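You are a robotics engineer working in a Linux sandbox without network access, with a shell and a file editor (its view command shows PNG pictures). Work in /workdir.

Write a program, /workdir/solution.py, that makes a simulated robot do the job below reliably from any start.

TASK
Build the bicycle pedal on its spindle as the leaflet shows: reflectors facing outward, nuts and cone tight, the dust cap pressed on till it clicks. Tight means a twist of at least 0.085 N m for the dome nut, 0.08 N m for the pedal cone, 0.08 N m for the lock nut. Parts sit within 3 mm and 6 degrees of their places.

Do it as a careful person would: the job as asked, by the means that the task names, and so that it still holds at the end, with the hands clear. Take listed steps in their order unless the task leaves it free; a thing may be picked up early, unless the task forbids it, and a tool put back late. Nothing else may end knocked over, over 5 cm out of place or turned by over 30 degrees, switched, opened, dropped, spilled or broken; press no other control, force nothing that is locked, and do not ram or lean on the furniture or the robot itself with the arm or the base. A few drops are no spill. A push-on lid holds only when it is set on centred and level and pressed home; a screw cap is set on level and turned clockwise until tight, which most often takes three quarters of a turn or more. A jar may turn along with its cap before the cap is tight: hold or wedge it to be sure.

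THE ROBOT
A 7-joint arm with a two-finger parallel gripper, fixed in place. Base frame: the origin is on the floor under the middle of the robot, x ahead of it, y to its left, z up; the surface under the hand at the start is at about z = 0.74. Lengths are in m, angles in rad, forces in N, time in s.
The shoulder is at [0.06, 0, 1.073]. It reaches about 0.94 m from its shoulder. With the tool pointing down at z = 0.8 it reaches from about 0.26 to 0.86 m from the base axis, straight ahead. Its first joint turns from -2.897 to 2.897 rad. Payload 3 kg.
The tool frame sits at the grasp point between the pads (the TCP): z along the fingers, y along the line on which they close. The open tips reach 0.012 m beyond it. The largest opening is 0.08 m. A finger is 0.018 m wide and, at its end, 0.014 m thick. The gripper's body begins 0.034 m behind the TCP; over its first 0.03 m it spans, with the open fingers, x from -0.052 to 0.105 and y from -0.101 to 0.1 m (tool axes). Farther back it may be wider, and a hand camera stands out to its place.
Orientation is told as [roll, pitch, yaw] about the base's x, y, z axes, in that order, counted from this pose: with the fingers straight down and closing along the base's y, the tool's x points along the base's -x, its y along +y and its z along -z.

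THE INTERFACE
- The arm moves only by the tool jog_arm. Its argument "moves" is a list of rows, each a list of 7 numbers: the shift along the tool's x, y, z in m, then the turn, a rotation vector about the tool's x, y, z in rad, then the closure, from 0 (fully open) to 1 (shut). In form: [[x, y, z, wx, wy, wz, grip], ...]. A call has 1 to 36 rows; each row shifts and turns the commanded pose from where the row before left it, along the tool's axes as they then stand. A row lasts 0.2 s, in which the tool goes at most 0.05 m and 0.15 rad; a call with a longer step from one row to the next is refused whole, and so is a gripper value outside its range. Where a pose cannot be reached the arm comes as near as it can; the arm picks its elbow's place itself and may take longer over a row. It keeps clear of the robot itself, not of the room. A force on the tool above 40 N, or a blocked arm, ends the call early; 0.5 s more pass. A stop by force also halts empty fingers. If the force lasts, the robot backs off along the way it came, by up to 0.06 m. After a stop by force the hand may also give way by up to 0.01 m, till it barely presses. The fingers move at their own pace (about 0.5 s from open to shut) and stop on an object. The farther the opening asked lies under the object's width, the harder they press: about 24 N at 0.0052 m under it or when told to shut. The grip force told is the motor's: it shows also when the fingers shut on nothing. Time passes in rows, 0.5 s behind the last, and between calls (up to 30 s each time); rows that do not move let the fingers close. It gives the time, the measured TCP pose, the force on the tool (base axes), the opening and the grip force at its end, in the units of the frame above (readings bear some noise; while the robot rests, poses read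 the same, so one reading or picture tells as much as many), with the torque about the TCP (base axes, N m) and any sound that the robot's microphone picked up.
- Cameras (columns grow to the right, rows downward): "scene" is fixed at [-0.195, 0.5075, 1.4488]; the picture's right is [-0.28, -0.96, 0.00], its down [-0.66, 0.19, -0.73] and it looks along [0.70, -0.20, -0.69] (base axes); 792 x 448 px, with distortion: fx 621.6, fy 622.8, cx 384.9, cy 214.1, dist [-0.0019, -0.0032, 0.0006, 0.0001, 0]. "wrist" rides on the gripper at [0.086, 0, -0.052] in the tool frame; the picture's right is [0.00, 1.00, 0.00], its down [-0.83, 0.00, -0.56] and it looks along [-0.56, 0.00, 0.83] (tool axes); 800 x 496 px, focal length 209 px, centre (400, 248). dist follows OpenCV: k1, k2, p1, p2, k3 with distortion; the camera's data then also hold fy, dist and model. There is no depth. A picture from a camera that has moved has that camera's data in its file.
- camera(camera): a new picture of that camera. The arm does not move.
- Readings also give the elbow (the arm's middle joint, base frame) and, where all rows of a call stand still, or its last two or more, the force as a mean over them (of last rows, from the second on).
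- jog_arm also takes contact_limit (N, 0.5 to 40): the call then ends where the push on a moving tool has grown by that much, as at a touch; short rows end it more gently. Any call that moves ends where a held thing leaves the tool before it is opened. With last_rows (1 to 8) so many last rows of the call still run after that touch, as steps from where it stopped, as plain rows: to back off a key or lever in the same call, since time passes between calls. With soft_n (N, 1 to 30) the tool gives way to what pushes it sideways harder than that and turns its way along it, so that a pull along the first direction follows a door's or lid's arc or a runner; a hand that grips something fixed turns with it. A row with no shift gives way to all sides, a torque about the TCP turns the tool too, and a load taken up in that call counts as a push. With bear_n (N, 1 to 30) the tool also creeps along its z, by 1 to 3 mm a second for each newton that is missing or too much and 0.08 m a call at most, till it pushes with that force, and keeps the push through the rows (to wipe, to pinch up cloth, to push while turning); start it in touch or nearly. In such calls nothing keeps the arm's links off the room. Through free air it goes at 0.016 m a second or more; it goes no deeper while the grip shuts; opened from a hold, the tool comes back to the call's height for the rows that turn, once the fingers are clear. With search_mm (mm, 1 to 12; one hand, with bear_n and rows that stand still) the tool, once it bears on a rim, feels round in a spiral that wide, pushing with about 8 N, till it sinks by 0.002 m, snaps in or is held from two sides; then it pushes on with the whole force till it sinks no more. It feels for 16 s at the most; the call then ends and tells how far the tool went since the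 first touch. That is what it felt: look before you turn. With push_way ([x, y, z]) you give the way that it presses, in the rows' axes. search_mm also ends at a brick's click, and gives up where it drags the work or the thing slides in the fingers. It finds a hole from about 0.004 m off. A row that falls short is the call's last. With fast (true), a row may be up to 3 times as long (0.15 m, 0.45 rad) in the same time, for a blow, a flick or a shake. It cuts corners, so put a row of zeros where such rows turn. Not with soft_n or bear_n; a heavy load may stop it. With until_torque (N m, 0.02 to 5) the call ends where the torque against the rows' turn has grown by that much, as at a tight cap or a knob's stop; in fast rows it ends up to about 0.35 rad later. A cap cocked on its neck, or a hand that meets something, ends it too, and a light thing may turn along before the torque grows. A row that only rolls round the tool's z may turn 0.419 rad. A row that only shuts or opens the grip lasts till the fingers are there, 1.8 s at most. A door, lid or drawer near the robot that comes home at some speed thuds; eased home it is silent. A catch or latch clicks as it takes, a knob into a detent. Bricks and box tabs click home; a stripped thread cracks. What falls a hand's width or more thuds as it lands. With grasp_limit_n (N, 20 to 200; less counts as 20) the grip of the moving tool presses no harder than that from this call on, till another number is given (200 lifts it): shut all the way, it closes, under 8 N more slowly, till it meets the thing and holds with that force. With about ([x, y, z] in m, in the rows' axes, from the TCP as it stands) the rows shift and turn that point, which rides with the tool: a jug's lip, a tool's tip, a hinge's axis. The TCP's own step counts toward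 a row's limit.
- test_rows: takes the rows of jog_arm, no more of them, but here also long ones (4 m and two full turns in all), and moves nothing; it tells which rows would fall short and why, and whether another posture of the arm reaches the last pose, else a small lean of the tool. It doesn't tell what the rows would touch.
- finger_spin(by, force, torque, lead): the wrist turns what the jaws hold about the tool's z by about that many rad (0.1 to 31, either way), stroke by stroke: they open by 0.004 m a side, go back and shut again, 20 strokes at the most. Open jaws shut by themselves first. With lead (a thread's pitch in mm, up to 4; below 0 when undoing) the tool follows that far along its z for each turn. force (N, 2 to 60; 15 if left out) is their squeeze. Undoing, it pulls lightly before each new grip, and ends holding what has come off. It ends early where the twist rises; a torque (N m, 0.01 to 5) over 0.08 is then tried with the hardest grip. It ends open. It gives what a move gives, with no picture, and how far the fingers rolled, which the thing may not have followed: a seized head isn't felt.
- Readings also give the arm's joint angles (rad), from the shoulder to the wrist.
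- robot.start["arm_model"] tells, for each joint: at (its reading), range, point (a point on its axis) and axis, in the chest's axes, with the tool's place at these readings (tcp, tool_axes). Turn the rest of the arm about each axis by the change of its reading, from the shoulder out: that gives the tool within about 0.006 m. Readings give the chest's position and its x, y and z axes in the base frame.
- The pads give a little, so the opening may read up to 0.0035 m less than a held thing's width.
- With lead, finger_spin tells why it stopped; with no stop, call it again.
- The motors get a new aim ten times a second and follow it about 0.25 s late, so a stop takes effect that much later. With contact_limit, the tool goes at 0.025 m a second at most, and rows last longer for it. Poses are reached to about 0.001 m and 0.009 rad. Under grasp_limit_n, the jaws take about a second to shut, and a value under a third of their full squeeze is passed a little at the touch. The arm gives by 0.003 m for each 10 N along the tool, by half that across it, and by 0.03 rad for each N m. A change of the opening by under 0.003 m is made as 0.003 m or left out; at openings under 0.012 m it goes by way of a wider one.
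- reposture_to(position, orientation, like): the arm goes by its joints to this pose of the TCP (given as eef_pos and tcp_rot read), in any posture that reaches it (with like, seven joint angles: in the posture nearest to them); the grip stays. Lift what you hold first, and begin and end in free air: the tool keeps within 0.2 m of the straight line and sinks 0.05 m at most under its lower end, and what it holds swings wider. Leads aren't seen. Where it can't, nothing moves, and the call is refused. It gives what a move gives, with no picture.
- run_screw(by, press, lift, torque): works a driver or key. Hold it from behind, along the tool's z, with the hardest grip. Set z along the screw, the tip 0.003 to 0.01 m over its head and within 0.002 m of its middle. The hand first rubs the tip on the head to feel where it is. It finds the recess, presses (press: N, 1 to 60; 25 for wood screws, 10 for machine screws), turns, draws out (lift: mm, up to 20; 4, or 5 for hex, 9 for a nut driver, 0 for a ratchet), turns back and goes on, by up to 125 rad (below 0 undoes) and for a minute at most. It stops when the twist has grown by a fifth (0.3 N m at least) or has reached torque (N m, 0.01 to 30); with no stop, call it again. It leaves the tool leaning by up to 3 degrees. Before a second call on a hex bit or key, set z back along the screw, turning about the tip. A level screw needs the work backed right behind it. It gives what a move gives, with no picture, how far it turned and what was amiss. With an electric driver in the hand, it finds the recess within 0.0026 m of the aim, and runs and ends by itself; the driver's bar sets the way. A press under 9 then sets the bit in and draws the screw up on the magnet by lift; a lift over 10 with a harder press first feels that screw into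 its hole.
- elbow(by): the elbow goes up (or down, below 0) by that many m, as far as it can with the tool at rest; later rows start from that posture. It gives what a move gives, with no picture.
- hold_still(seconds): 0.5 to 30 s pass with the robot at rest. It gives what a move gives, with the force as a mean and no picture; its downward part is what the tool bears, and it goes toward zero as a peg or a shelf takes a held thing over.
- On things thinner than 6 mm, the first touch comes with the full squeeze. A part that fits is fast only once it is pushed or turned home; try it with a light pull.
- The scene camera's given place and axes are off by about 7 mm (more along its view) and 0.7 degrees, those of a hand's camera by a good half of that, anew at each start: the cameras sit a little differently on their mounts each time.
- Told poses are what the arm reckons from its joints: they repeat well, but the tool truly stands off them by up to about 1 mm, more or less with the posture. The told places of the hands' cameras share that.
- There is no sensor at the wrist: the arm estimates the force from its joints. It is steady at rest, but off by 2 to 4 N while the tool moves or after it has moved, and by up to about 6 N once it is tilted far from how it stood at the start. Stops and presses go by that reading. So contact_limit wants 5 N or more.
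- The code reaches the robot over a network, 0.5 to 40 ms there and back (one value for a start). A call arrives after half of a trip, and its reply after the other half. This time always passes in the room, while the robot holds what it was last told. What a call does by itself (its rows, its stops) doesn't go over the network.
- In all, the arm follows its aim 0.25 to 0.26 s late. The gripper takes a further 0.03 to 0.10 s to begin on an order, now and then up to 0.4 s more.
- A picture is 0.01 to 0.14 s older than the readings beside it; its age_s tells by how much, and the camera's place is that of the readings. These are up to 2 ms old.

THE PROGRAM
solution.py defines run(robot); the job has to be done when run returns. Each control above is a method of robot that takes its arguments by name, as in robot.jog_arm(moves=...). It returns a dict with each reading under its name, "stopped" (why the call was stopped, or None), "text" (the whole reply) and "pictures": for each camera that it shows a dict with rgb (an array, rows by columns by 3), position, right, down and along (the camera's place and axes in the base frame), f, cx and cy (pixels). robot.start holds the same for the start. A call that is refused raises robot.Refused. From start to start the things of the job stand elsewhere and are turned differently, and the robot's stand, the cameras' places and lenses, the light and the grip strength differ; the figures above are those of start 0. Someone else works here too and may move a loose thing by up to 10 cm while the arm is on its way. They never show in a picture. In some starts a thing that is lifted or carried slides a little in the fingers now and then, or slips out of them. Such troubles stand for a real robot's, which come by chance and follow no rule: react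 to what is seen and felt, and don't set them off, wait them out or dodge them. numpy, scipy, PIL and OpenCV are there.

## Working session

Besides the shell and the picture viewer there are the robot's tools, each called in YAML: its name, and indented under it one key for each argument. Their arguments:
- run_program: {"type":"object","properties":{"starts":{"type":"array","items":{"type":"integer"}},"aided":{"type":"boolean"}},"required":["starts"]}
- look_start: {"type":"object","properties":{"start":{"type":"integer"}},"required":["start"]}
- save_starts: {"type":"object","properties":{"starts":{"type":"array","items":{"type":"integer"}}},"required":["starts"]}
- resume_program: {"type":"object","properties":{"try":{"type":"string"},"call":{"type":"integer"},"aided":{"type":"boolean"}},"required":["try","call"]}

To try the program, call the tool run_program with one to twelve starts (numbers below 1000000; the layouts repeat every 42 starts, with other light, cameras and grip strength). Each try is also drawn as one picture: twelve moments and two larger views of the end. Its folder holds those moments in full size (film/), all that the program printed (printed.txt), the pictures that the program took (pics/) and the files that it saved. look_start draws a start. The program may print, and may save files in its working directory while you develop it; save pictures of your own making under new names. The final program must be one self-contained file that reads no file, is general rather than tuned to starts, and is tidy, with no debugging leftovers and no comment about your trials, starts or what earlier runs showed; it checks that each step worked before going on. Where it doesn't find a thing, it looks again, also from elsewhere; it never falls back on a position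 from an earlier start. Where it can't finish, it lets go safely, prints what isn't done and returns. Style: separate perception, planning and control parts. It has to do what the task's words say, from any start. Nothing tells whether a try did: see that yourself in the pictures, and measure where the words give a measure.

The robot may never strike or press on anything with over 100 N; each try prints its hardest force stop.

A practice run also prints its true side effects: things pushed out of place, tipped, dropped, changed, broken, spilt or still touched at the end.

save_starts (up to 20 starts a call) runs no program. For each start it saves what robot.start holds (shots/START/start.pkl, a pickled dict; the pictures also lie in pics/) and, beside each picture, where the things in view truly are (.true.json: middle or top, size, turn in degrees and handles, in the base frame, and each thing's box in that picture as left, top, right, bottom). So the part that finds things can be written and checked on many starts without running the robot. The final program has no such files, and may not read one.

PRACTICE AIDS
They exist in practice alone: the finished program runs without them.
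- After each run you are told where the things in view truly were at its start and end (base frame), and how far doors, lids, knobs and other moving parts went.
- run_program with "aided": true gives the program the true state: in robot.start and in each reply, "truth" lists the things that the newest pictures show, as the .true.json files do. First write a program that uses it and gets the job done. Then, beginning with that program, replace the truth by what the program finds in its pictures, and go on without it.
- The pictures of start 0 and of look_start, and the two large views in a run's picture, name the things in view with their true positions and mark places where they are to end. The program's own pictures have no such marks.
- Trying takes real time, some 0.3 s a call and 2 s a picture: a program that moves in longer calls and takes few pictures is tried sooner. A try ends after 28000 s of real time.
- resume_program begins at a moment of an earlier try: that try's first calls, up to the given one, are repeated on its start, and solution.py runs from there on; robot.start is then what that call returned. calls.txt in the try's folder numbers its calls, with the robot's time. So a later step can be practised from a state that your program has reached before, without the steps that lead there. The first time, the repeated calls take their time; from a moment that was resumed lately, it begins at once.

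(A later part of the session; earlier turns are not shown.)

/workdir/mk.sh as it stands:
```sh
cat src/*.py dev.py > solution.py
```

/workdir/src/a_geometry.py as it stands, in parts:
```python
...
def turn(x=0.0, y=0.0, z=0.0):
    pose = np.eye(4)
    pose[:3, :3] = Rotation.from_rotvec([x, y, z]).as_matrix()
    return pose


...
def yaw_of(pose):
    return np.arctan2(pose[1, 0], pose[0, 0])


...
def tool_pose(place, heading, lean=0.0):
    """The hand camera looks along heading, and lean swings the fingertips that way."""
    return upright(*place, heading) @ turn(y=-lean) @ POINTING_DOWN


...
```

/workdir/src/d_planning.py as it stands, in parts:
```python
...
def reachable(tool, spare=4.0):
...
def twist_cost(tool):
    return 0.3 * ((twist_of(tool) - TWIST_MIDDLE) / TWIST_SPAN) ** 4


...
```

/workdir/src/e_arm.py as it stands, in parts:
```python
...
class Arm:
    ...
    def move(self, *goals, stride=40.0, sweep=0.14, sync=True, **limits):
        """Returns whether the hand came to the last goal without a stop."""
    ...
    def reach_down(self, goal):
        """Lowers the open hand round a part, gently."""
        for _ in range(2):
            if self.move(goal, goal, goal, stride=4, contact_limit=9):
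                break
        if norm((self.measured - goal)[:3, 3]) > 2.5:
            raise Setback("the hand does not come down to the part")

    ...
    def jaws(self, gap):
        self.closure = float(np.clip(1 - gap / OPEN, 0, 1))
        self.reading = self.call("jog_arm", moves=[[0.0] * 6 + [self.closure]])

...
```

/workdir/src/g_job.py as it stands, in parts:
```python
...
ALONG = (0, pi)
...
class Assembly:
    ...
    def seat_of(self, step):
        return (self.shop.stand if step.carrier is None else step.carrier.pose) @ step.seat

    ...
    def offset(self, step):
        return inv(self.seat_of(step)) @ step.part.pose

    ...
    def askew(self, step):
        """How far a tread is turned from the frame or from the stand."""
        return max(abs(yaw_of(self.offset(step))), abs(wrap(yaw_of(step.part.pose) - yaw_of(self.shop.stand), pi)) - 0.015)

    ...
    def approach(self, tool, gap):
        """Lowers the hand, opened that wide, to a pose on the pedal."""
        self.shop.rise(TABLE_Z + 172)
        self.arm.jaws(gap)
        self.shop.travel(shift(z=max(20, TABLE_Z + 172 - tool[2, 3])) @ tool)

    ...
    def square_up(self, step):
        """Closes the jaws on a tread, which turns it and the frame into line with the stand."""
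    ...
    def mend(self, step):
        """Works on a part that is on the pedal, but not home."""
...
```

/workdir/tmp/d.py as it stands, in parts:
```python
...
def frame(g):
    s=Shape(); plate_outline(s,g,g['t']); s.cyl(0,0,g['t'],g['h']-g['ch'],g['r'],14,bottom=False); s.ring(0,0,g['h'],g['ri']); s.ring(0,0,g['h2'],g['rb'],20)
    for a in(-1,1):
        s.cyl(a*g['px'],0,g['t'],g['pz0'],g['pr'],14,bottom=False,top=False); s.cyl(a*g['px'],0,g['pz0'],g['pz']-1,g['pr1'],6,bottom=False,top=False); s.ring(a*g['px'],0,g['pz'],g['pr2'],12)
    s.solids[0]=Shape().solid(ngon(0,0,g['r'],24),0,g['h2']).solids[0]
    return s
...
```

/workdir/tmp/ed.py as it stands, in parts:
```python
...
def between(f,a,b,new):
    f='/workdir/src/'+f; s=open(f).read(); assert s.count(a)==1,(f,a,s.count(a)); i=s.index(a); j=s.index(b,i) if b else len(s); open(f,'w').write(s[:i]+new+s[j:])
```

```bash
cd /workdir && cat src/f_workshop.py
```

```text
# ======================================================================================
# Finding and fetching parts
# ======================================================================================

class Workshop:
    """Knows where things are, and fetches parts."""

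    def __init__(self, arm):
        self.arm = arm
        self.stand = self.tray = self.leaflet = self.evidence = None
        self.parts = []
        self.held = self.hold = self.taken_with = None

    def fixtures(self):
        things = (STAND, self.stand), (TRAY, self.tray), (LEAFLET, self.leaflet)
        return [(shape, pose) for shape, pose in things if pose is not None]

    def obstacles(self, *but):
        return self.fixtures() + [(part.kind.shape, part.pose) for part in self.parts
                                  if not part.lost and part not in (self.held, *but)]

    def screens(self, part, *but):
        """The things that may hide a part from the camera."""
        at = self.arm.aim if part is self.held else part.pose
        return [(shape, pose) for shape, pose in self.obstacles(part, *but) if norm((pose - at)[:2, 3]) < 130 + shape.radius]

    def room(self, *but):
        return Room(self.obstacles(*but), self.evidence)

    def load(self):
        return [(self.held.kind.shape, self.hold)] if self.held else []

    def travel(self, goal):
        self.arm.go(*route(self.arm.aim, goal, self.arm.gap, self.obstacles(), self.load()))
        self.arm.raise_elbow()

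    def look_from(self, tool):
        self.travel(tool)
        view = self.arm.look()
        view.hand += [(shape, view.tool @ hold) for shape, hold in self.load()]
        return view

    def rise(self, height):
        self.arm.go(drawn_in(shift(z=max(0, height - self.arm.aim[2, 3])) @ self.arm.aim, 4), stride=15)

    # ---- Finding ----

    def first_views(self):
        """The pictures at the start, then ones from a sweep high over the tables."""
        pictures = self.arm.robot.start["pictures"]
        yield View(pictures["scene"])
        yield View(pictures["wrist"], self.arm.mount, self.arm.gap)
        first = bearing_of(self.arm.aim[:3, 3])
        for bearing in (*np.arange(first, 1.9, 0.5), *np.arange(1.5, -1.9, -0.5)):
            self.arm.go(lookout(carry(upright(*SHOULDER, bearing), [520, 0, 0])))
            yield self.arm.look()

    def find_fixtures(self):
        """Finds the tray, the stand and the leaflet; returns the views from above that showed them."""
        self.rise(LOOKOUT_Z)
        for view in self.first_views():
            work = find_work(Evidence([view]), SHOULDER, 900)
            if work:
                tray, stand = work
                near = np.sign(wrap(bearing_of(self.arm.aim[:3, 3]) - bearing_of(stand[:3, 3]))) or 1
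                views = [self.look_from(lookout(stand[:3, 3], 130 * side)) for side in (near, -near)]
                evidence = Evidence(views)
                work = find_work(evidence, tray[:3, 3], 150)
                if work:
                    self.tray, self.stand = work
                    self.leaflet = find_leaflet(evidence, self.stand)
                    return views
        raise Unfinished("the stand and the tray of the pedal's kit were not found")

    def beside_stand(self, side):
        place = self.stand[:3, 3] + carry(turn(z=yaw_of(self.leaflet)), [270 * side, -20, 190])
        return within_reach(place, bearing_of(place))

    def survey(self):
        """Looks at the stand from all round, which also shows how the hand camera sits, and finds the parts."""
        far = self.find_fixtures()
        side = np.sign(wrap(bearing_of(self.arm.aim[:3, 3]) - bearing_of(self.stand[:3, 3]))) or 1
        far.append(self.look_from(self.beside_stand(side)))
        place = self.stand[:3, 3] + [0, 0, 170]
        near = [self.look_from(drawn_in(tool_pose(place, bearing_of(place) + twist) @ shift(x=-15)))
                for twist in np.radians([-100, -45, 10, 65, 120, 180])]
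        far.append(self.look_from(self.beside_stand(-side)))
        self.stand, self.arm.mount, score = calibrate(refined(Evidence(near), STAND_PATTERN, self.stand), near, far)
        note('stand', ps(self.stand), 'cal %.2f' % score, (inv(CAMERA_MOUNT) @ self.arm.mount)[:3, 3].round(1))  #D
        if score < 0.5:
            raise Setback("the pictures of the stand do not agree")
        self.evidence = Evidence(near + far)
        self.leaflet = refined(self.evidence, LEAFLET_PATTERN, self.leaflet)
        self.tray = fit_pose(TRAY, refined(self.evidence, TRAY_PATTERN, self.tray), near + far, ON_TABLE, COARSE)
        note('tray', ps(self.tray), 'leaflet', ps(self.leaflet))  #D
        self.parts = [Part(kind, self.tray @ place, place) for kind, place in TRAY_PLACES]
        loose = [Part(kind, self.stand, lost=True) for kind in LOOSE_KINDS]
        find_parts(near + far, loose, self.stand[:3, 3], self.obstacles(), any_way=False)
        self.parts += loose

    def look_into_tray(self, views):
        """Follows the tray if it has been moved, and finds lost parts that are at their places in it."""
        self.tray = follow_tray(self.tray, views)
        for part in self.parts:
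            if part.place is not None:
                pose, score = settle(part.kind, [self.tray @ part.place], views, self.screens(part))
                note(' tray', ps(self.tray), part.kind.name, part.lost, '%.2f' % score)  #D
                if score > SEEN or not part.lost:
                    part.pose, part.lost = pose if score > SEEN else self.tray @ part.place, False

    def locate(self, part):
        """Searches for a lost part: where it was last known, then ever farther afield. Returns whether it is found."""
        views = []
        around = carry(upright(*self.stand[:3, 3], yaw_of(self.leaflet)),
                       [[0, -170, 0], [-220, -170, 0], [-220, 40, 0], [220, 40, 0], [220, -170, 0]])
        for places, twists in (([part.pose[:3, 3]], (0, 1.6, pi)), (around, (0.3,)), (around[::-1], (2.4,))):
            for place in places:
                views += [self.look_from(tool) for tool in viewpoints(place, twists, self.obstacles())]
            if views:
                self.look_into_tray(views)
                lost = [other for other in self.parts if other.lost]
                find_parts(views, lost, self.stand[:3, 3], self.obstacles(), any_way=True)
                if not part.lost:
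                    return True
        return False

    def confirm(self, part, views):
        """Checks that a part is where it was thought to be, and takes its pose anew."""
        guesses = lookalikes(part.kind, part.pose) if part.place is None else [part.pose]
        pose, score = settle(part.kind, guesses, views, self.screens(part))
        note(' confirm', part.kind.name, ps(pose), 'moved %.1f' % norm((pose - part.pose)[:3, 3]), '%.2f' % score)  #D
        if score < SEEN:
            part.lost = True
            raise Setback(f"the {part.kind.name} is not where it was")
        part.pose = pose

    # ---- Fetching ----

    def pick(self, part, plan):
        """Takes a part with the grasp that plan() gives, planning anew if the part turns out to rest otherwise."""
        def as_expected(distance, angle):
            change = inv(expected) @ part.pose
            return norm(change[:3, 3]) < distance and norm(rotvec(change)) < angle

        arm, views = self.arm, []
        for distance in (1.5, 3, 5, 5):
            grasp, expected = plan(), part.pose
            if not views or norm(rotvec(inv(arm.aim) @ grasp.tool)) > 0.3 or norm((arm.aim - grasp.tool)[:2, 3]) > 25:
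                self.rise(TABLE_Z + 110)
                arm.jaws(grasp.width + SPARE_GAP)
                views.append(self.look_from(drawn_in(shift(z=max(45, TABLE_Z + 110 - grasp.tool[2, 3])) @ grasp.tool)))
                self.confirm(part, views)
            if as_expected(distance, distance / 30):
                arm.go(drawn_in(shift(z=26) @ part.pose @ inv(expected) @ grasp.tool, 4))
                views.append(arm.look())
                self.confirm(part, views)
                if as_expected(distance + 3, 0.2):
                    return self.grip(part, Grasp(part.pose @ inv(expected) @ grasp.tool, grasp.width))
        raise Setback(f"the pictures of the {part.kind.name} do not agree")

    def grip(self, part, grasp):
        """Lowers the open hand from over a part, closes it, looks how it holds the part, and lifts that."""
        arm, kind = self.arm, part.kind
        arm.reach_down(grasp.tool)
        arm.jaws(0)
        if not 0.7 * kind.width < arm.gap < grasp.width + 3:
            raise Setback(f"the jaws closed to {arm.gap:.1f} mm on the {kind.name}")
        view = arm.look()
        tag(kind.name + ' gripped')  #D
        self.held, self.hold, self.taken_with = part, hold_at_rest(kind, part.pose, view, self.screens(part)), view.tool
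        part.place = None
        note(' took', kind.name, 'gap %.1f' % arm.gap, 'lean %.0f twist %.0f' % (np.degrees(lean_of(arm.aim[2, :3])), np.degrees(twist_of(arm.aim))), 'hold', ps(POINTING_DOWN @ self.hold))  #D
        self.rise(arm.aim[2, 3] + 25)

    def check_hold(self):
        """Looks at how the part hangs in the fingers."""
        if self.arm.gap < 0.5 * self.held.kind.width:
            raise Dropped
        self.hold = hold_in_flight(self.held.kind, self.hold, self.arm.look(), self.screens(self.held))

    def release(self, opening=10):
        part, self.held = self.held, None
        part.pose = self.arm.measured @ self.hold
        self.arm.jaws(self.arm.gap + opening)

    def landing(self, part, hold, width, spots, *via):
        """The best pose in which the arm can set a part down, coming by way of some others; or None."""
        ways = landings(part.kind, hold, width, spots, self.room(part), tilt_of(part.pose) > 2.4)
        return next((tool for _, tool in islice(ways, 12) if self.arm.can_reach(*via, shift(z=70) @ tool, tool)), None)

    def put_down(self):
        """Leaves the held part on the table, upright or one step nearer to that; failing this, where it was taken."""
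        arm, part = self.arm, self.held
        spots = self.room().free_spots(part.pose[:3, 3])
        for rise in (60, 12):
            tool = self.landing(part, self.hold, arm.gap, spots)
            tool = self.taken_with if tool is None else tool
            if rise > 20 or norm((tool - arm.aim)[:2, 3]) > 10 or norm(rotvec(inv(tool) @ arm.aim)) > 0.3:
                self.travel(drawn_in(shift(z=60) @ tool, 4))
                self.check_hold()
        arm.go(drawn_in(shift(z=rise) @ tool, 4))
        for _ in range(2):
            arm.move(shift(z=-0.5) @ tool, stride=1.5, contact_limit=6)
        overturned = tilt_of(part.pose) > 2.4
        self.release()
        self.rise(TABLE_Z + 120)
        if tool is not self.taken_with:
            part.pose, part.lost = upright(*on_table(part.pose[:3, 3]), yaw_of(part.pose)), overturned

    def bring_closer(self, part):
        """Moves a part to a free spot within easy reach."""
        def plan():
            spots = self.room(part).free_spots(part.pose[:3, 3])
            for grasp in islice(moving_grasps(part.kind, part.pose, spots, self.room(part)), 25):
                above = drawn_in(shift(z=60) @ grasp.tool)
                if self.arm.can_reach(above, grasp.tool) and self.landing(
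                        part, inv(grasp.tool) @ part.pose, grasp.width, spots, above) is not None:
                    return grasp
            raise NoGrasp(f"there is no way to take the {part.kind.name}")

        self.pick(part, plan)
        self.put_down()

    def fetch(self, part, use_cost):
        """Ends with the part in the fingers, in a hold that suits its fitting."""
        def plan():
            for grasp in fitting_grasps(part.kind, part.pose, self.room(part), use_cost):
                return grasp
            raise NoGrasp(f"the {part.kind.name} cannot be taken as it rests")

        if self.held:
            self.put_down()
        for _ in range(4):
            if part.lost and not self.locate(part):
                raise Unfinished(f"the {part.kind.name} is nowhere to be seen")
            try:
                return self.pick(part, plan)
            except NoGrasp:
                self.bring_closer(part)
        raise Setback(f"the {part.kind.name} does not come to rest upright")

    def clear_the_way(self):
        """Brings closer those parts that are out of reach, or that the growing pedal would hem in."""
        def attempt(part):
            if self.held:
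                self.put_down()
            room = Room([*self.fixtures(), (WHOLE_PEDAL, self.stand)], self.evidence)
            if (not part.lost or self.locate(part)) and not any(fitting_grasps(part.kind, part.pose, room)):
                with suppress(NoGrasp):
                    self.bring_closer(part)

        for part in self.parts:
            if part.place is None:
                self.persist(lambda: attempt(part))

    # ---- Mending ----

    def persist(self, action, attempts=8):
        """Repeats an action until it goes through, drawing the hand back after each setback."""
        for _ in range(attempts):
            try:
                return action()
            except Setback as setback:
                print(f"Setback: {setback}.")
                note('SETBACK', setback, self.arm.aim[:3, 3].round())  #D
                self.draw_back()
        raise Unfinished("there were too many setbacks")

    def draw_back(self):
        """Lifts the hand clear, and takes note if it has lost what it held."""
        for _ in range(2):
            with suppress(Setback):
                if self.held and self.arm.gap < 0.5 * self.held.kind.width:
                    self.held.pose, self.held.lost, self.held = self.arm.measured @ self.hold, True, None
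                if not self.held and self.arm.closure == 1:
                    self.arm.jaws(self.arm.gap + 10)
                return self.rise(max(TABLE_Z + 170, self.arm.aim[2, 3] + 20))

    def withdraw(self):
        """Leaves what the hand holds on the table, and lifts the hand clear of everything."""
        def attempt():
            if self.held:
                self.put_down()
            self.rise(LOOKOUT_Z)

        with suppress(Unfinished):
            self.persist(attempt, 3)
```

```bash
cd /workdir && cat src/g_job.py dev.py tmp/lib.py tmp/ed.py tmp/drops.py tmp/w1.py tmp/exp_drop.py
```

```text
# ======================================================================================
# The leaflet's steps
# ======================================================================================

STROKE = pi / 3
ALONG = (0, pi)
FRAME_Z, TREAD_Z, PLATE_Z = 38.5, 3.1, 71.0


@dataclass
class Step:
    name: str
    kind: Kind
    seat: np.ndarray        # where the part belongs, counted from its carrier
    carrier: Part           # the part that takes it; None for the stand
    entry: float            # how far over its seat the part first meets the spindle, a rod or the slot
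    stop: float             # how far over its seat it is let go, or meets its thread
    headings: tuple = ()    # for a part that is round or a nut: those of the hand that keep clear of the rest
    pitch: float = 0.0      # of its thread
    twist: float = 0.0      # N m to which it is tightened
    part: Part = None
    attempts: int = 0
    fast: bool = False      # the nut has been tightened, or the cap pressed home


class Assembly:
    """Builds the pedal."""

    def __init__(self, shop):
        self.shop, self.arm = shop, shop.arm
        self.frame = next(part for part in shop.parts if part.kind is FRAME_KIND)
        self.done, self.current = [], None

    def steps(self):
        frame, turning = self.frame, tuple(heading + STROKE / 2 for heading in ALONG)
        sides = turn(), turn(z=pi)
        yield Step("lower ball race", RACE_KIND, shift(z=36.5), None, 106.5, 75.5, ALL_ROUND)
        yield Step("frame", FRAME_KIND, shift(z=FRAME_Z), None, 104.5, 0)
        for side in sides:
            yield Step("tread", TREAD_KIND, side @ shift(ROD_X, 0, TREAD_Z), frame, 80, 0)
        for tread in [step.part for step in self.done if step.kind is TREAD_KIND]:
            yield Step("reflector", REFLECTOR_KIND, shift(9.7, 0, 8), tread, 60, 19)
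        yield Step("end plate", PLATE_KIND, shift(z=PLATE_Z), frame, 33.5, 0)
        for side in sides:
            yield Step("dome nut", DOME_KIND, side @ shift(ROD_X, 0, PLATE_Z + 4), frame, 8, 5.5, turning, 0.8, 0.1)
        yield Step("upper ball race", RACE_KIND, shift(z=117.8), None, 25.2, 5, (-0.4, 0, 0.4, pi - 0.4, pi, pi + 0.4))
        yield Step("cone", CONE_KIND, shift(z=123.1), None, 20, 4.5, turning, 1.0, 0.12)
        yield Step("lock nut", LOCK_NUT_KIND, shift(z=133.1), None, 10, 7, ALL_ROUND, 1.0, 0.15)
        yield Step("dust cap", CAP_KIND, shift(z=75.4), frame, 35, 3.5, ALL_ROUND)

    def seat_of(self, step):
        return (self.shop.stand if step.carrier is None else step.carrier.pose) @ step.seat

    def best_seat(self, step, hold):
        """Of the equivalent poses of a part in its seat, the one that suits the arm best with this hold; and its cost."""
        seat, options = self.seat_of(step), []
        if step.headings:
            spins = np.array(step.headings) - heading_of(inv(hold))
        else:
            spins = np.arange(0, 2 * pi - 0.01, step.kind.period)
        for spin in spins:
            tool = seat @ turn(z=spin) @ inv(hold)
            tools = [tool, tool @ turn(z=STROKE)] if step.pitch else [tool]
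            if all(reachable(tool, 0) for tool in tools):
                options.append((max(map(twist_cost, tools)), seat @ turn(z=spin)))
        return min(options, key=lambda option: option[0], default=(np.inf, None))[::-1]

    # ---- Checking ----

    def inspect(self, count=2):
        """Views of the pedal from that many sides. The frame has some play, and what it carries goes with it."""
        shop, tools = self.shop, []
        hang = max([0] + [carry(hold, shape.skeleton)[:, 2].max() for shape, hold in shop.load()])
        for heading in np.arange(12) * pi / 6:
            tool = drawn_in(shop.stand @ tool_pose((0, 0, max(172, 160 + hang)), heading) @ shift(x=-15))
            if reachable(tool) and heading % pi > 0.1 and (count > 2 or heading % (pi / 2) > 0.1):
                tools.append(tool)
        tools.sort(key=twist_of)
        now = twist_of(self.arm.aim)
        spans = [tools[first:first + 3 * count - 2:3] for first in range(len(tools))]
        spans = [span for span in spans if len(span) == max(map(len, spans))]
        chosen = min((way for span in spans for way in (span, span[::-1])), key=lambda way: abs(twist_of(way[0]) - now))
        views = [shop.look_from(tool) for tool in chosen]
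        if self.frame.fitted:
            self.carry_along(self.frame, fit_pose(FRAME, self.frame.pose, views, FRAME_PLAY, FINE, shop.screens(self.frame)))
            note(' frame', ps(inv(self.shop.stand) @ self.frame.pose), '%.2f' % agreement(FRAME, self.frame.pose, views, self.shop.screens(self.frame)))  #D
        for step in self.done:
            if step.kind is TREAD_KIND:
                self.measure(step, views)
        return views

    def carry_along(self, part, pose):
        """Gives a part on the pedal a new pose, and those that it carries with it."""
        for step in self.done:
            if step.carrier is part:
                self.carry_along(step.part, pose @ inv(part.pose) @ step.part.pose)
        part.pose = pose

    def measure(self, step, views):
        """Takes the pose of a part on the pedal anew. Returns whether it is seen there."""
        part, seat = step.part, self.seat_of(step)
        pose, score = fit_seated(part.kind, seat, views, self.shop.screens(part))
        note(' seen', step.name, ps(inv(seat) @ pose), '%.2f' % score)  #D
        if score > SEATED:
            self.carry_along(part, pose)
        return score > SEATED

    def offset(self, step):
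        return inv(self.seat_of(step)) @ step.part.pose

    def review(self, step):
        """Looks at the pedal. Returns whether the step's part is on it; if it should be but is not, it is lost."""
        shop, part = self.shop, step.part
        views = self.inspect(3 if step.kind in (FRAME_KIND, TREAD_KIND) else 2)
        if shop.held is part or norm((part.pose - shop.stand)[:2, 3]) > 50:
            return False
        part.lost = not (self.measure(step, views) or self.measure(step, self.inspect(4)))
        return not part.lost

    def is_home(self, step):
        """Pictures tell heights only roughly, so a part that stays where it is when worked on is given more leeway."""
        offset = self.offset(step)
        if (step.pitch or step.kind is CAP_KIND) and not step.fast:
            return False
        return norm(offset[:3, 3]) < min(1.1 + 0.5 * step.attempts, 2.8) and tilt_of(offset) < 0.07

    def askew(self, step):
        """How far a tread is turned from the frame or from the stand."""
        return max(abs(yaw_of(self.offset(step))), abs(wrap(yaw_of(step.part.pose) - yaw_of(self.shop.stand), pi)) - 0.015)

    # ---- Fitting ----

    def line_up(self, goal):
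        """Brings the held part to a pose, always by the same short way so that the joints' play repeats."""
        arm, hold = self.arm, self.shop.hold
        tool = goal @ inv(hold)
        run_in = carry(turn(z=bearing_of(goal[:3, 3])), [0, 2, 4])
        for _ in range(4):
            arm.move(shift(*run_in) @ tool, tool, tool, sync=False)
            miss = (goal - arm.measured @ hold)[:2, 3]
            if norm(miss) < 0.2:
                break
            tool = shift(*miss) @ tool
        note('  line', miss.round(2))  #D
        return tool

    def lower(self, tool, seat, step):
        """Lowers the held part till its stop or till it sticks, slowly where it may; returns how far over its seat."""
        left = (self.arm.measured @ self.shop.hold - seat)[2, 3]
        while True:
            levels = [left]
            while levels[-1] > step.stop - 1:
                delicate = levels[-1] > step.entry - 5 or levels[-1] < step.stop + 9
                levels.append(levels[-1] - (1.2 if delicate else 3.5))
            self.arm.move(*(shift(z=level) @ tool for level in (*levels[1:-1], step.stop - 1)), contact_limit=7)
            before, left = left, (self.arm.measured @ self.shop.hold - seat)[2, 3]
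            note('  lowered to', (self.arm.measured @ self.shop.hold - seat)[:3, 3].round(2), self.arm.force, bool(self.arm.reading['stopped']))  #D
            if left < step.stop + 1.2 or before - left < 1.2:
                return left

    def insert(self, step):
        """Threads the held part on as far as its stop; where it sticks, it is lifted a little and tried aside."""
        shop = self.shop
        seat, left = self.best_seat(step, shop.hold)[0], step.entry
        if seat is None:
            shop.put_down()
            raise Setback(f"the {step.name} cannot be fitted as it was held")
        shop.travel(shift(z=step.entry + 10) @ seat @ inv(shop.hold))
        shop.check_hold()
        tag(step.name + ' hover')  #D
        for hop in hops(step.kind):
            rise = left + 1.5
            tool = shift(z=-rise) @ self.line_up(shift(z=rise) @ seat @ hop)
            if self.lower(tool, seat, step) > step.stop + 1.2:
                shop.check_hold()
            left = (self.arm.measured @ shop.hold - seat)[2, 3]
            if left < step.stop + 1.2:
                return
        raise Setback(f"the {step.name} sticks {left:.0f} mm over its seat")

    def fit(self, step):
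        """Puts the held part on the pedal and lets go of it; a nut is screwed down, and the cap pressed on."""
        step.fast = False
        self.insert(step)
        if step.kind is CAP_KIND:
            step.fast = self.arm.press(shift(z=-step.stop) @ self.arm.aim, 28)
        if step.pitch:
            self.arm.roll(STROKE)
        self.shop.release(8)
        if step.pitch:
            self.screw_down(step, step.stop)

    def hand_at(self, step, place):
        """A pose of the hand, fingers down, with the TCP at a place that is counted from the step's seat."""
        return self.best_seat(step, inv(tool_pose(place, 0)))[0] @ tool_pose(place, 0)

    def approach(self, tool, gap):
        """Lowers the hand, opened that wide, to a pose on the pedal."""
        self.shop.rise(TABLE_Z + 172)
        self.arm.jaws(gap)
        self.shop.travel(shift(z=max(20, TABLE_Z + 172 - tool[2, 3])) @ tool)

    def screw_down(self, step, rise):
        """Runs a nut down from that far over its seat, the last turns with an eye on the twist, and tightens it."""
        arm, start = self.arm, self.hand_at(step, (0, 0, TIP + 2.3))
        arm.go(start)
        arm.strokes(round((rise / step.pitch - 1.7) * 2 * pi / STROKE), STROKE, start)
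        stroke = partial(arm.spin, start, by=STROKE, lead=step.pitch)
        for _ in range(20):
            if stroke(torque=step.twist):
                stroke(torque=1.4 * step.twist)
                step.fast = stroke(torque=step.twist)
            if step.fast or arm.gap < step.kind.width + 3:
                return

    def square_up(self, step):
        """Closes the jaws on a tread, which turns it and the frame into line with the stand."""
        seat = self.shop.stand @ shift(z=FRAME_Z) @ step.seat
        tools = [seat @ tool_pose((16, 0, 61.5), heading) for heading in ALONG]
        tool = min(tools, key=lambda tool: (not reachable(tool, 0), twist_cost(tool)))
        self.approach(tool, 52)
        self.arm.reach_down(tool)
        self.arm.jaws(0)
        self.arm.jaws(34)

    def mend(self, step):
        """Works on a part that is on the pedal, but not home."""
        shop, kind = self.shop, step.kind
        rise = self.offset(step)[2, 3]
        note(' MEND', step.name, '%.1f' % rise)  #D
        if step.pitch:
            start = self.hand_at(step, (0, 0, TIP + 2.3))
            self.approach(start, kind.width + 8)
            self.arm.reach_down(start)
            self.screw_down(step, min(rise, step.stop))
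        elif kind in (CAP_KIND, REFLECTOR_KIND):
            top = self.hand_at(step, (4 * (kind is REFLECTOR_KIND), 0, kind.shape.skeleton[:, 2].max() + TIP))
            self.approach(shift(z=rise) @ top, 0)
            self.arm.go(shift(z=rise + 8) @ top)
            self.arm.press(top, 36 if kind is CAP_KIND else 6)
            step.fast = True
        else:
            tool = step.part.pose @ inv(self.seat_of(step)) @ self.hand_at(step, (0, 0, kind.grip_height))
            self.approach(tool, kind.width + 12)
            shop.grip(step.part, Grasp(tool, kind.width))
            self.fit(step)

    def attempt(self, step):
        """Takes a step up from whatever state the last attempt has left, and checks the outcome."""
        shop = self.shop
        step.attempts += 1
        on_pedal = step.attempts > 1 and self.review(step)
        if not (on_pedal and self.is_home(step)):
            if on_pedal:
                self.mend(step)
            else:
                if shop.held is not step.part:
                    shop.fetch(step.part, lambda hold: self.best_seat(step, hold)[1])
                self.fit(step)
            shop.rise(TABLE_Z + 172)
            if not (self.review(step) and self.is_home(step)):
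                raise Setback(f"the {step.name} is not in its place")

    def straighten(self):
        """The treads can turn on their rods, and the frame between its pegs."""
        for _ in range(4):
            worst = max((step for step in self.done if step.kind is TREAD_KIND), key=self.askew, default=None)
            if worst is None or self.askew(worst) < 0.045:
                return
            note(' SQUARE %.1f' % np.degrees(self.askew(worst)))  #D
            self.square_up(worst)
            self.inspect()

    def build(self):
        shop = self.shop
        for step in self.steps():
            note('STEP', step.name)  #D
            self.current = step
            step.part = min((part for part in shop.parts if part.kind is step.kind and not part.fitted),
                            key=lambda part: (part.lost, norm(part.pose[:2, 3])))
            shop.persist(lambda: self.attempt(step))
            step.part.fitted = True
            self.done.append(step)
            shop.persist(self.straighten)


def run(robot):
    robot = Spy(robot)  #D
    shop = Workshop(Arm(robot))
    robot.arm = shop.arm  #D
    assembly = None
    try:
        shop.persist(shop.survey, 3)
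        shop.clear_the_way()
        assembly = Assembly(shop)
        assembly.build()
        print("The pedal is built.")
    except Unfinished as reason:
        print(f"Not finished, as {reason}.", f"Stopped at: {assembly.current.name}." if assembly else "Nothing is fitted.")
    finally:  #D
        dump()  #D
    shop.withdraw()

# ---- development helpers ----
import pickle,time
T0=time.time()
SHOTS=[]; LOG=open('log.txt','w')
class Spy:
    def __init__(s,robot): s.r=robot; s.start=robot.start; s.Refused=robot.Refused; s.last=robot.start; s.n=0
    def __getattr__(s,name):
        def call(**kw):
            d=getattr(s.r,name)(**kw); s.n+=1
            if name=='camera':
                p=dict(d['pictures'][kw['camera']]); p['tag']=str(s.n); p['cam']=kw['camera']; p['read']={k:v for k,v in s.last.items() if k not in('pictures','truth')}; p['truth']=d.get('truth'); p['mount']=s.arm.mount; del p['rgb']; SHOTS.append(p)
                LOG.write('%d camera %s shot %d\n'%(s.n,kw['camera'],len(SHOTS)-1))
            else:
                if 'eef_pos' in d: s.last=d
                LOG.write('%d r%.0f %s %s %s\n'%(s.n,time.time()-T0,name,{k:(len(v) if k=='moves' else v) for k,v in kw.items()},brief(d)))
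            LOG.flush(); return d
        return call
def brief(d):
    if 'eef_pos' not in d: return d['text']
    x={k:v for k,v in d.items() if k not in ('stopped','text','time','eef_pos','tcp_rot','wrist_force','moment','finger_gap','grasp_force','joint angles','elbow',"joints allow a turn about the tool's z of",'chest position','chest axes','pictures','truth','mean force','arm_model')}
    return 't%.0f %s %s F%s M%s g%.1f/%.0f %s'%(d['time'],np.round(np.array(d['eef_pos'])*1000,1),d['tcp_rot'],d['wrist_force'],d['moment'],d['finger_gap']*1000,d['grasp_force'],'q%.2f '%d['joint angles'][2]+str(x).replace('; the commanded pose now lies on the row\'s line, as far along as the tool got','').replace('the force on the tool changed by as much as was asked','touch') if x else 'q%.2f'%d['joint angles'][2])
def dump(): pickle.dump(SHOTS,open('shots.pkl','wb'))
def tag(t): SHOTS[-1]['tag']=t
def ps(T): return '(%.2f %.2f %.2f yaw %.1f tilt %.1f %.1f)'%(*T[:3,3],np.degrees(yaw_of(T)),np.degrees(T[0,2]),np.degrees(T[1,2]))

def note(*a): LOG.write('# '+' '.join(map(str,a))+'\n'); LOG.flush()
D=np.radians
cv2.setNumThreads(1)
import sys,pickle,glob
sys.path.insert(0,'/workdir'); sys.path.insert(0,'/workdir/tmp')
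NOTES=[]
def note(*a): NOTES.append(' '.join(map(str,a)))
def tag(t): pass
for f in sorted(glob.glob('/workdir/src/*.py')): exec(open(f).read())
from mont import mont
from truth import things
D=np.radians
def start(s): return pickle.load(open(f'/workdir/shots/{s}/start.pkl','rb'))
def tool_of(r): return make_pose(Rotation.from_euler("xyz", r["tcp_rot"]).as_matrix() @ POINTING_DOWN[:3, :3], 1000*np.array(r['eef_pos']))
def ps(T): return '(%.2f %.2f %.2f yaw %.1f tilt %.1f %.1f)'%(*T[:3,3],np.degrees(yaw_of(T)),np.degrees(T[0,2]),np.degrees(T[1,2]))
MOUNT8=CAMERA_MOUNT@shift(.71,-.55,4.26)@turn(0,-.00113,-.0017)
def rundir(run): return sorted(glob.glob('/workdir/runs/'+run+'*'),key=len)[0]
class Shot(dict):
    def __missing__(s,k):
        if k!='rgb': raise KeyError(k)
        return cv2.imread(s['file'])[...,::-1].copy()
def shots(run):
    d=rundir(run); S=[Shot(p) for p in pickle.load(open(d+'/shots.pkl','rb'))]
    F=sorted(glob.glob(d+'/pics/*_wrist.png'),key=lambda f:int(f.split('/')[-1].split('_')[0]))
    for p,f in zip(S,F[len(F)-len(S):]): p['file']=f
    return S
def view(p,mount=None): return View(p,p.get('mount',MOUNT8) if mount is None else mount,1000*p['read']['finger_gap'])
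def overlay(v,items,sc=3,pad=25,box=None,label='',rot=True,occl=()):
    im=cv2.resize((255*(v.image[...,::-1]/255)**.75).astype(np.uint8),None,fx=sc,fy=sc,interpolation=cv2.INTER_CUBIC); allp=[]
    for sh,P in items:
        _,px,_=v.model_edges(sh,P,occl); allp.append(px)
        for q in (px+.5)*sc: cv2.circle(im,(int(q[0]),int(q[1])),1,(0,0,255),-1)
    allp=np.concatenate(allp)
    if box is None:
        if len(allp)==0: return np.zeros((20,20,3),np.uint8)
        box=np.r_[allp.min(0)-pad,allp.max(0)+pad].clip(0).astype(int)
    x0,y0,x1,y1=np.array(box)*sc; im=im[y0:y1,x0:x1]
    im=cv2.rotate(im,cv2.ROTATE_180) if rot else im.copy(); cv2.putText(im,label,(4,16),0,.55,(0,255,255),2); return im
import re
KINDS={k.name:k for k in (*LOOSE_KINDS,RACE_KIND,PLATE_KIND,REFLECTOR_KIND)}
def unps(t):
    x,y,z,yaw,a,b=map(float,re.findall(r'-?\d+\.\d+',t)[:6]); a,b=D(a),D(b); n=np.array([a,b,np.sqrt(max(0,1-a*a-b*b))])
    X=np.array([np.cos(D(yaw)),np.sin(D(yaw)),0]); X[2]=-(X@n)/max(n[2],1e-3); X/=norm(X)
    return make_pose(np.c_[X,np.cross(n,X),n],(x,y,z))
def picks(run):
    """(kind, pose on table, index of gripped shot, index of flight shot, confirm shots)"""
    out=[]; cur=None; conf=[]
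    for l in open(rundir(run)+'/log.txt'):
        m=re.search(r'camera wrist shot (\d+)',l)
        if m: shot=int(m[1])
        m=re.match(r'#  confirm (.*?) (\(.*\))',l)
        if m: kind,pose=KINDS[m[1]],unps(m[2]); conf=conf[-1:]+[shot]
        if 'at rest' in l: cur=[kind,pose,shot,None,conf]; out.append(cur)
        if 'in flight' in l and cur and cur[3] is None: cur[3]=shot
    return out
def sheet(ims,c):
    h,w=max(i.shape[0] for i in ims),max(i.shape[1] for i in ims)
    ims=[cv2.copyMakeBorder(i,0,h-i.shape[0],0,w-i.shape[1],0) for i in ims]; ims+=[np.zeros_like(ims[0])]*(-len(ims)%c)
    cv2.imwrite('/workdir/tmp/m1.png',np.vstack([np.hstack(ims[i:i+c]) for i in range(0,len(ims),c)]))
def sub(f,a,b):
    f='/workdir/src/'+f; s=open(f).read(); assert s.count(a)==1,(f,a,s.count(a)); open(f,'w').write(s.replace(a,b))
def between(f,a,b,new):
    f='/workdir/src/'+f; s=open(f).read(); assert s.count(a)==1,(f,a,s.count(a)); i=s.index(a); j=s.index(b,i) if b else len(s); open(f,'w').write(s[:i]+new+s[j:])
exec(open('/workdir/tmp/w1.py').read().split("if __name__")[0])
def drops(kinds=None):
    out=[]
    for d in sorted(glob.glob('/workdir/runs/030_*')):
        run=d.split('/')[-1]
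        for l in open(d+'/log.txt'):
            m=re.match(r'# DROP (.*?) shots (\d+) (\d+) from (\[.*?\]) (.*)',l)
            if m and (not kinds or m[1] in kinds):
                t=eval(m[5])
                if t['centre'][2]>.7: out.append((run,KINDS[m[1]],int(m[2]),int(m[3]),t))
    return out
def crop(v,c,r,size=200):
    px=v.project(c[None])[0]; h=max(8,int(r*v.focal[0]/((c-v.eye)@v.camera[:3,2])))
    im=cv2.getRectSubPix(v.image[...,::-1].copy(),(2*h,2*h),tuple(map(float,px)))
    return cv2.rotate(cv2.resize((255*(im/255)**.7).astype(np.uint8),(size,size),interpolation=cv2.INTER_CUBIC),cv2.ROTATE_180)
if __name__=='__main__':
    ims=[]
    for run,k,a,b,t in drops(sys.argv[1].split(',')):
        S=shots(run)
        for i in range(a+1,a+4):
            im=crop(view(S[min(i,b)]),1000*np.array(t['centre']),k.shape.radius*1.25+4,int(sys.argv[2])); cv2.putText(im,'%s/%d t%d'%(run[9:],i,t['tilt']),(2,12),0,.4,(0,255,255),1); ims.append(im)
    sheet(ims,int(sys.argv[3]))
exec(open('/workdir/tmp/lib.py').read())
def world(run):
    L=open(rundir(run)+'/log.txt').read(); S=shots(run)
    stand=unps(re.search(r'# stand (\(.*?\))',L)[1]); m=re.search(r'# tray (\(.*?\)) leaflet (\(.*?\))',L); tray,leaf=unps(m[1]),unps(m[2])
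    n=len(re.findall('camera wrist',L[:L.index('# stand')])); mount=S[n]['mount']
    views=[view(p,mount) for p in S[n-10:n]]
    return stand,tray,leaf,views,S
if __name__=='__main__':
    stand,tray,leaf,views,S=world('029_start1')
    pose=unps('(298.34 511.02 747.00 yaw -174.9 tilt 57.1 4.9)'); print(pose.round(2))
    pose=upright(304,511,740,0)@turn(z=D(5))@DOME_KIND.rests[1]
    obs=[(STAND,stand),(TRAY,tray),(LEAFLET,leaf),(WHOLE_PEDAL,stand)]
    room=Room(obs,Evidence(views))
    print(ps(stand),ps(tray),[sh.distance(carry(inv(p),pose[:3,3])).round() for sh,p in obs])
    G=sorted(leaning_grasps(DOME_KIND,pose),key=lambda g:g[0]); print(len(G))
    spots=room.free_spots(pose[:3,3])
    R=[]
    for c,g in G:
        R.append((room.cost(g.tool,g.width),c,np.degrees(heading_of(g.tool)),np.degrees(lean_of(g.tool[2,:3])),np.degrees(lean_of((inv(g.tool)@pose)[:3,2])),clearances(g.tool,28,obs).round()))
    for r in sorted(R,key=lambda r:r[0])[:12]: print(np.round(r[:5],1),r[5])
    for r in sorted([r for r in R if abs(r[4])<80],key=lambda r:r[0])[:12]: print(np.round(r[:5],1),r[5])

def run(robot):
    robot=Spy(robot); shop=Workshop(Arm(robot)); arm=robot.arm=shop.arm
    try:
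        shop.persist(shop.survey,3)
        rng=np.random.default_rng(int(abs(shop.stand[0,3])*7))
        order=sorted(shop.parts,key=lambda p:rng.random()+(not p.kind.tall)*.4)
        for part in order:
            if part.lost: continue
            def plan():
                for g in fitting_grasps(part.kind,part.pose,shop.room(part)): return g
                for c,g in ranked(leaning_grasps(part.kind,part.pose),lambda g:shop.room(part).cost(g.tool,g.width),10): return g
                raise NoGrasp('no grasp')
            try:
                shop.pick(part,plan)
                hang=max(TIP,carry(shop.hold,part.kind.shape.skeleton)[:,2].max())
                p=shop.stand[:3,3]+[rng.uniform(-20,20),rng.uniform(-20,20),150+hang]
                goal=drawn_in(tool_pose(p,bearing_of(p)+rng.uniform(-1,2)))
                rows,poses=arm.rows_to(route(arm.aim,goal,arm.gap,shop.obstacles(),shop.load())+[goal]*3,40,.14)
                k=int(rng.integers(2,len(rows))); first=max(0,k-30)
                if first: arm.reading=arm.call('jog_arm',moves=rows[:first])
                arm.closure=1-(arm.gap+12)/OPEN; rows=rows[first:k+3]
                for r in rows[k-first:]: r[6]=arm.closure
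                arm.reading=arm.call('jog_arm',moves=rows); arm.aim=arm.measured; shop.held=None; part.lost=True; part.place=None
                at=arm.aim[:3,3].copy(); shop.rise(TABLE_Z+230); arm.jaws(60)
                arm.call('hold_still',seconds=2)
                shop.look_from(lookout(at)); tag('above')
                key={'cone':'cone','dust cap':'cap','frame':'frame','ball race':'race'}.get(part.kind.name,part.kind.name)
                known=[carry(q.pose,q.kind.shape.middle) for q in shop.parts if not q.lost and q.kind is part.kind]+[c for kk,c in DROPPED if kk is part.kind]
                T=[t for t in SHOTS[-1]['truth'] if key in t['name'] and all(norm(1000*np.array(t['centre'])-c)>8 for c in known)]
                if not T: note('DROP',part.kind.name,'not seen',at.round()); continue
                t=min(T,key=lambda t:norm(1000*np.array(t['centre'])-at)); c=1000*np.array(t['centre']); DROPPED.append((part.kind,c))
                n0=len(SHOTS)
                for tool in viewpoints(c,(0,1.6,pi),shop.obstacles()): shop.look_from(tool); tag('close')
                note('DROP',part.kind.name,'shots',n0-1,len(SHOTS)-1,'from',at.round(),t)
            except Setback as e:
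                note('SETBACK',part.kind.name,e); shop.draw_back()
                if shop.held: shop.release()
        around = carry(upright(*shop.stand[:3, 3], yaw_of(shop.leaflet)),[[0, -170, 0], [-220, -170, 0], [-220, 40, 0], [220, 40, 0], [220, -170, 0]])
        for tw,pl in ((.3,around),(2.4,around[::-1])):
            for p in pl:
                for tool in viewpoints(p,(tw,),shop.obstacles()): shop.look_from(tool); tag('around')
    finally: dump()
DROPPED=[]
```

```bash
cd /workdir && cat > tmp/e1.py <<'EOF'
exec(open('/workdir/tmp/ed.py').read())
between('g_job.py','    def square_up(self, step):','    def mend(self, step):','''    def square_up(self, step):
        """Takes a tread by its outer end, as it stands, and turns it on its rod into line with the frame."""
        seat = self.seat_of(step)
        grip = min((tool_pose((16, 0, 61.5), heading) for heading in ALONG),
                   key=lambda grip: (not reachable(seat @ grip, 0), twist_cost(seat @ grip)))
        error = yaw_of(self.offset(step))
        self.approach(seat @ turn(z=error) @ grip, 44)
        self.arm.reach_down(seat @ turn(z=error) @ grip)
        self.arm.jaws(0)
        self.arm.move(*(seat @ turn(z=share * error) @ grip for share in (0.67, 0.33, 0, 0, 0)), sync=False)
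        self.arm.jaws(36)

''')
between('g_job.py','    def askew(self, step):','    # ---- Fitting ----','''    def askew(self, step):
        return abs(yaw_of(self.offset(step)))

''')
EOF
python3 tmp/e1.py && sh mk.sh && cat tmp/y1.py | head -30; grep -c SQUARE runs/031_*/log.txt
```

```text
exec(open('/workdir/tmp/lib.py').read())
for run in sys.argv[1:]:
    L=open(rundir(run)+'/log.txt').read(); S=shots(run); stand=unps(re.search(r'# stand (\(.*?\))',L)[1]); sy=np.degrees(yaw_of(stand)); print(run,'stand',sy)
    row=[]
    def w(a): return (a-sy+90)%180-90
    for l in L.split('\n'):
        m=re.search(r'camera wrist shot (\d+)',l)
        if m: shot=int(m[1])
        if l.startswith('#  frame'):
            fy=np.degrees(yaw_of(unps(l[8:]))); fy=(fy+90)%180-90; F=stand@unps(l[8:]); row=[]
        if l.startswith('#  seen tread'):
            row.append(fy+np.degrees(yaw_of(unps(l[13:]))))
            if len(row)==2:
                T=S[shot]['truth']; on=[t for t in T if norm(np.array(t['centre'][:2])*1000-stand[:2,3])<40]
                tr=sorted([t for t in on if 'tread' in t['name']],key=lambda t:-carry(inv(F),np.array(t['centre'])*1000)[0])
                print('  meas f %.1f t %.1f %.1f | true'%(fy,*row),' '.join('%s %.0f'%(t['name'].split()[-1][:2],w(t['yaw'])) for t in [t for t in on if 'frame' in t['name'] or 'plate' in t['name']]+tr))
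        if 'SQUARE' in l or 'STEP' in l: print(l)
runs/031_start10/log.txt:24
runs/031_start11/log.txt:0
runs/031_start16/log.txt:24
runs/031_start2/log.txt:10
runs/031_start23/log.txt:44
runs/031_start27/log.txt:25
runs/031_start36/log.txt:4
runs/031_start37/log.txt:20
runs/031_start5/log.txt:4
runs/031_start8/log.txt:2
```

run_program:
  starts: [23,16,10]
  aided: true

```text
start 23: the program ran to its end; ended at 1612 s after 681 calls; force stops 8, the hardest at 58 N; side effects: none; picture: runs/032_start23/film.png
truly, at the start (base frame, m): pedal ball race middle [0.503, 0.317, 0.762], turned -37.0 degrees; pedal ball race middle [0.535, 0.372, 0.762], turned -37.0 degrees; pedal frame middle [0.134, 0.561, 0.782], turned 3.0 degrees; rubber tread middle [0.227, 0.405, 0.774], turned -120.0 degrees; pedal reflector middle [0.439, 0.444, 0.779], turned 143.0 degrees; rubber tread middle [0.244, 0.647, 0.774], turned -156.0 degrees; pedal reflector middle [0.479, 0.414, 0.779], turned -37.0 degrees; end plate middle [0.428, 0.371, 0.764], turned -37.0 degrees; dome nut middle [0.29, 0.581, 0.747], turned 148.0 degrees; dome nut middle [0.294, 0.434, 0.747], turned 81.0 degrees; pedal cone middle [0.39, 0.274, 0.745], turned -69.0 degrees; lock nut middle [0.34, 0.356, 0.744], turned -66.0 degrees; dust cap middle [0.136, 0.666, 0.757], turned -139.0 degrees; pawl middle [-0.028, 0.722, 0.757], turned -45.0 degrees
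truly, at the end (base frame, m): pedal frame middle [0.289, 0.5, 0.821], turned -44.0 degrees; rubber tread middle [0.268, 0.52, 0.816], turned 137.0 degrees; rubber tread middle [0.31, 0.48, 0.816], turned -50.0 degrees; pedal reflector middle [0.316, 0.473, 0.819], turned -50.0 degrees; end plate middle [0.289, 0.5, 0.852], turned -44.0 degrees; dome nut middle [0.309, 0.481, 0.861], turned 10.0 degrees; dome nut middle [0.269, 0.52, 0.861], turned 161.0 degrees; dust cap middle [0.289, 0.5, 0.872], turned -168.0 degrees; pedal parts board middle [0.47, 0.377, 0.753], turned -37.0 degrees; pedal leaflet middle [0.423, 0.785, 0.873], turned -52.0 degrees
Setback: the hand does not come down to the part.
Setback: the hand does not come down to the part.
Setback: the arm was stopped: stopped in row 2: the force on the tool passed its limit at 40 N (the readings are from after the stop); the commanded pose is now the measured one.
Setback: the arm was stopped: stopped in row 3: the force on the tool passed its limit at 50 N (the readings are from after the stop); the commanded pose is now the measured one.
Setback: the arm was stopped: stopped in row 3: the force on the tool passed its limit at 40 N (the readings are from after the stop); the commanded pose is now the measured one.
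Setback: the hand does not come down to the part.
Setback: the hand does not come down to the part.
Setback: the hand does not come down to the part.
Not finished, as there were too many setbacks. Stopped at: dust cap.

start 16: the program ran to its end; ended at 1573 s after 647 calls; force stops 0; side effects: none; picture: runs/032_start16/film.png
truly, at the start (base frame, m): pedal ball race middle [0.467, 0.507, 0.762], turned -37.0 degrees; pedal ball race middle [0.499, 0.561, 0.762], turned -37.0 degrees; pedal frame middle [0.153, 0.674, 0.782], turned 174.0 degrees; rubber tread middle [0.345, 0.822, 0.774], turned 121.0 degrees; pedal reflector middle [0.404, 0.633, 0.779], turned 143.0 degrees; rubber tread middle [0.065, 0.749, 0.774], turned -118.0 degrees; pedal reflector middle [0.444, 0.603, 0.779], turned -37.0 degrees; end plate middle [0.392, 0.56, 0.764], turned -37.0 degrees; dome nut middle [0.278, 0.395, 0.747], turned 95.0 degrees; dome nut middle [0.511, 0.673, 0.747], turned 115.0 degrees; pedal cone middle [0.302, 0.438, 0.745], turned 22.0 degrees; lock nut middle [0.264, 0.603, 0.744], turned -168.0 degrees; dust cap middle [0.233, 0.542, 0.757], turned -18.0 degrees
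truly, at the end (base frame, m): pedal frame middle [0.289, 0.642, 0.821], turned 136.0 degrees; rubber tread middle [0.267, 0.661, 0.816], turned 137.0 degrees; rubber tread middle [0.309, 0.621, 0.816], turned -43.0 degrees; pedal reflector middle [0.26, 0.668, 0.819], turned 137.0 degrees; end plate middle [0.288, 0.641, 0.852], turned -44.0 degrees; dome nut middle [0.268, 0.661, 0.861], turned 119.0 degrees; dome nut middle [0.309, 0.622, 0.861], turned 146.0 degrees; dust cap middle [0.289, 0.642, 0.872], turned 15.0 degrees; pedal parts board middle [0.435, 0.566, 0.753], turned -37.0 degrees; pedal leaflet middle [0.542, 0.865, 0.873], turned -47.0 degrees
The pedal is built.

start 10: the program ran to its end; ended at 1549 s after 610 calls; force stops 0; side effects: none; picture: runs/032_start10/film.png
truly, at the start (base frame, m): pedal ball race middle [0.715, -0.057, 0.762], turned -90.0 degrees; pedal ball race middle [0.778, -0.05, 0.762], turned -90.0 degrees; pedal frame middle [0.692, 0.437, 0.782], turned -6.0 degrees; rubber tread middle [0.824, 0.42, 0.774], turned -87.0 degrees; pedal reflector middle [0.778, 0.07, 0.779], turned 90.0 degrees; rubber tread middle [0.611, 0.278, 0.774], turned -135.0 degrees; pedal reflector middle [0.778, 0.02, 0.779], turned -90.0 degrees; end plate middle [0.713, 0.035, 0.764], turned -90.0 degrees; dome nut middle [0.554, 0.092, 0.747], turned -49.0 degrees; dome nut middle [0.613, 0.043, 0.747], turned 164.0 degrees; pedal cone middle [0.618, 0.136, 0.745], turned -59.0 degrees; lock nut middle [0.533, 0.291, 0.744], turned -21.0 degrees; dust cap middle [0.765, 0.204, 0.757], turned -96.0 degrees; pedal parts board middle [0.743, 0.005, 0.753], turned -90.0 degrees
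truly, at the end (base frame, m): pedal frame middle [0.708, 0.2, 0.821], turned 91.0 degrees; rubber tread middle [0.708, 0.171, 0.816], turned -89.0 degrees; rubber tread middle [0.707, 0.229, 0.816], turned 94.0 degrees; pedal reflector middle [0.706, 0.239, 0.819], turned 94.0 degrees; end plate middle [0.708, 0.2, 0.852], turned -88.0 degrees; dome nut middle [0.707, 0.228, 0.861], turned -9.0 degrees; dome nut middle [0.709, 0.172, 0.861], turned 171.0 degrees; dust cap middle [0.708, 0.2, 0.872], turned -36.0 degrees; pedal leaflet middle [0.922, 0.142, 0.873], turned -89.0 degrees; pedal parts board middle [0.743, 0.005, 0.753], turned -90.0 degrees
Setback: the part has left the fingers.
The pedal is built.
```

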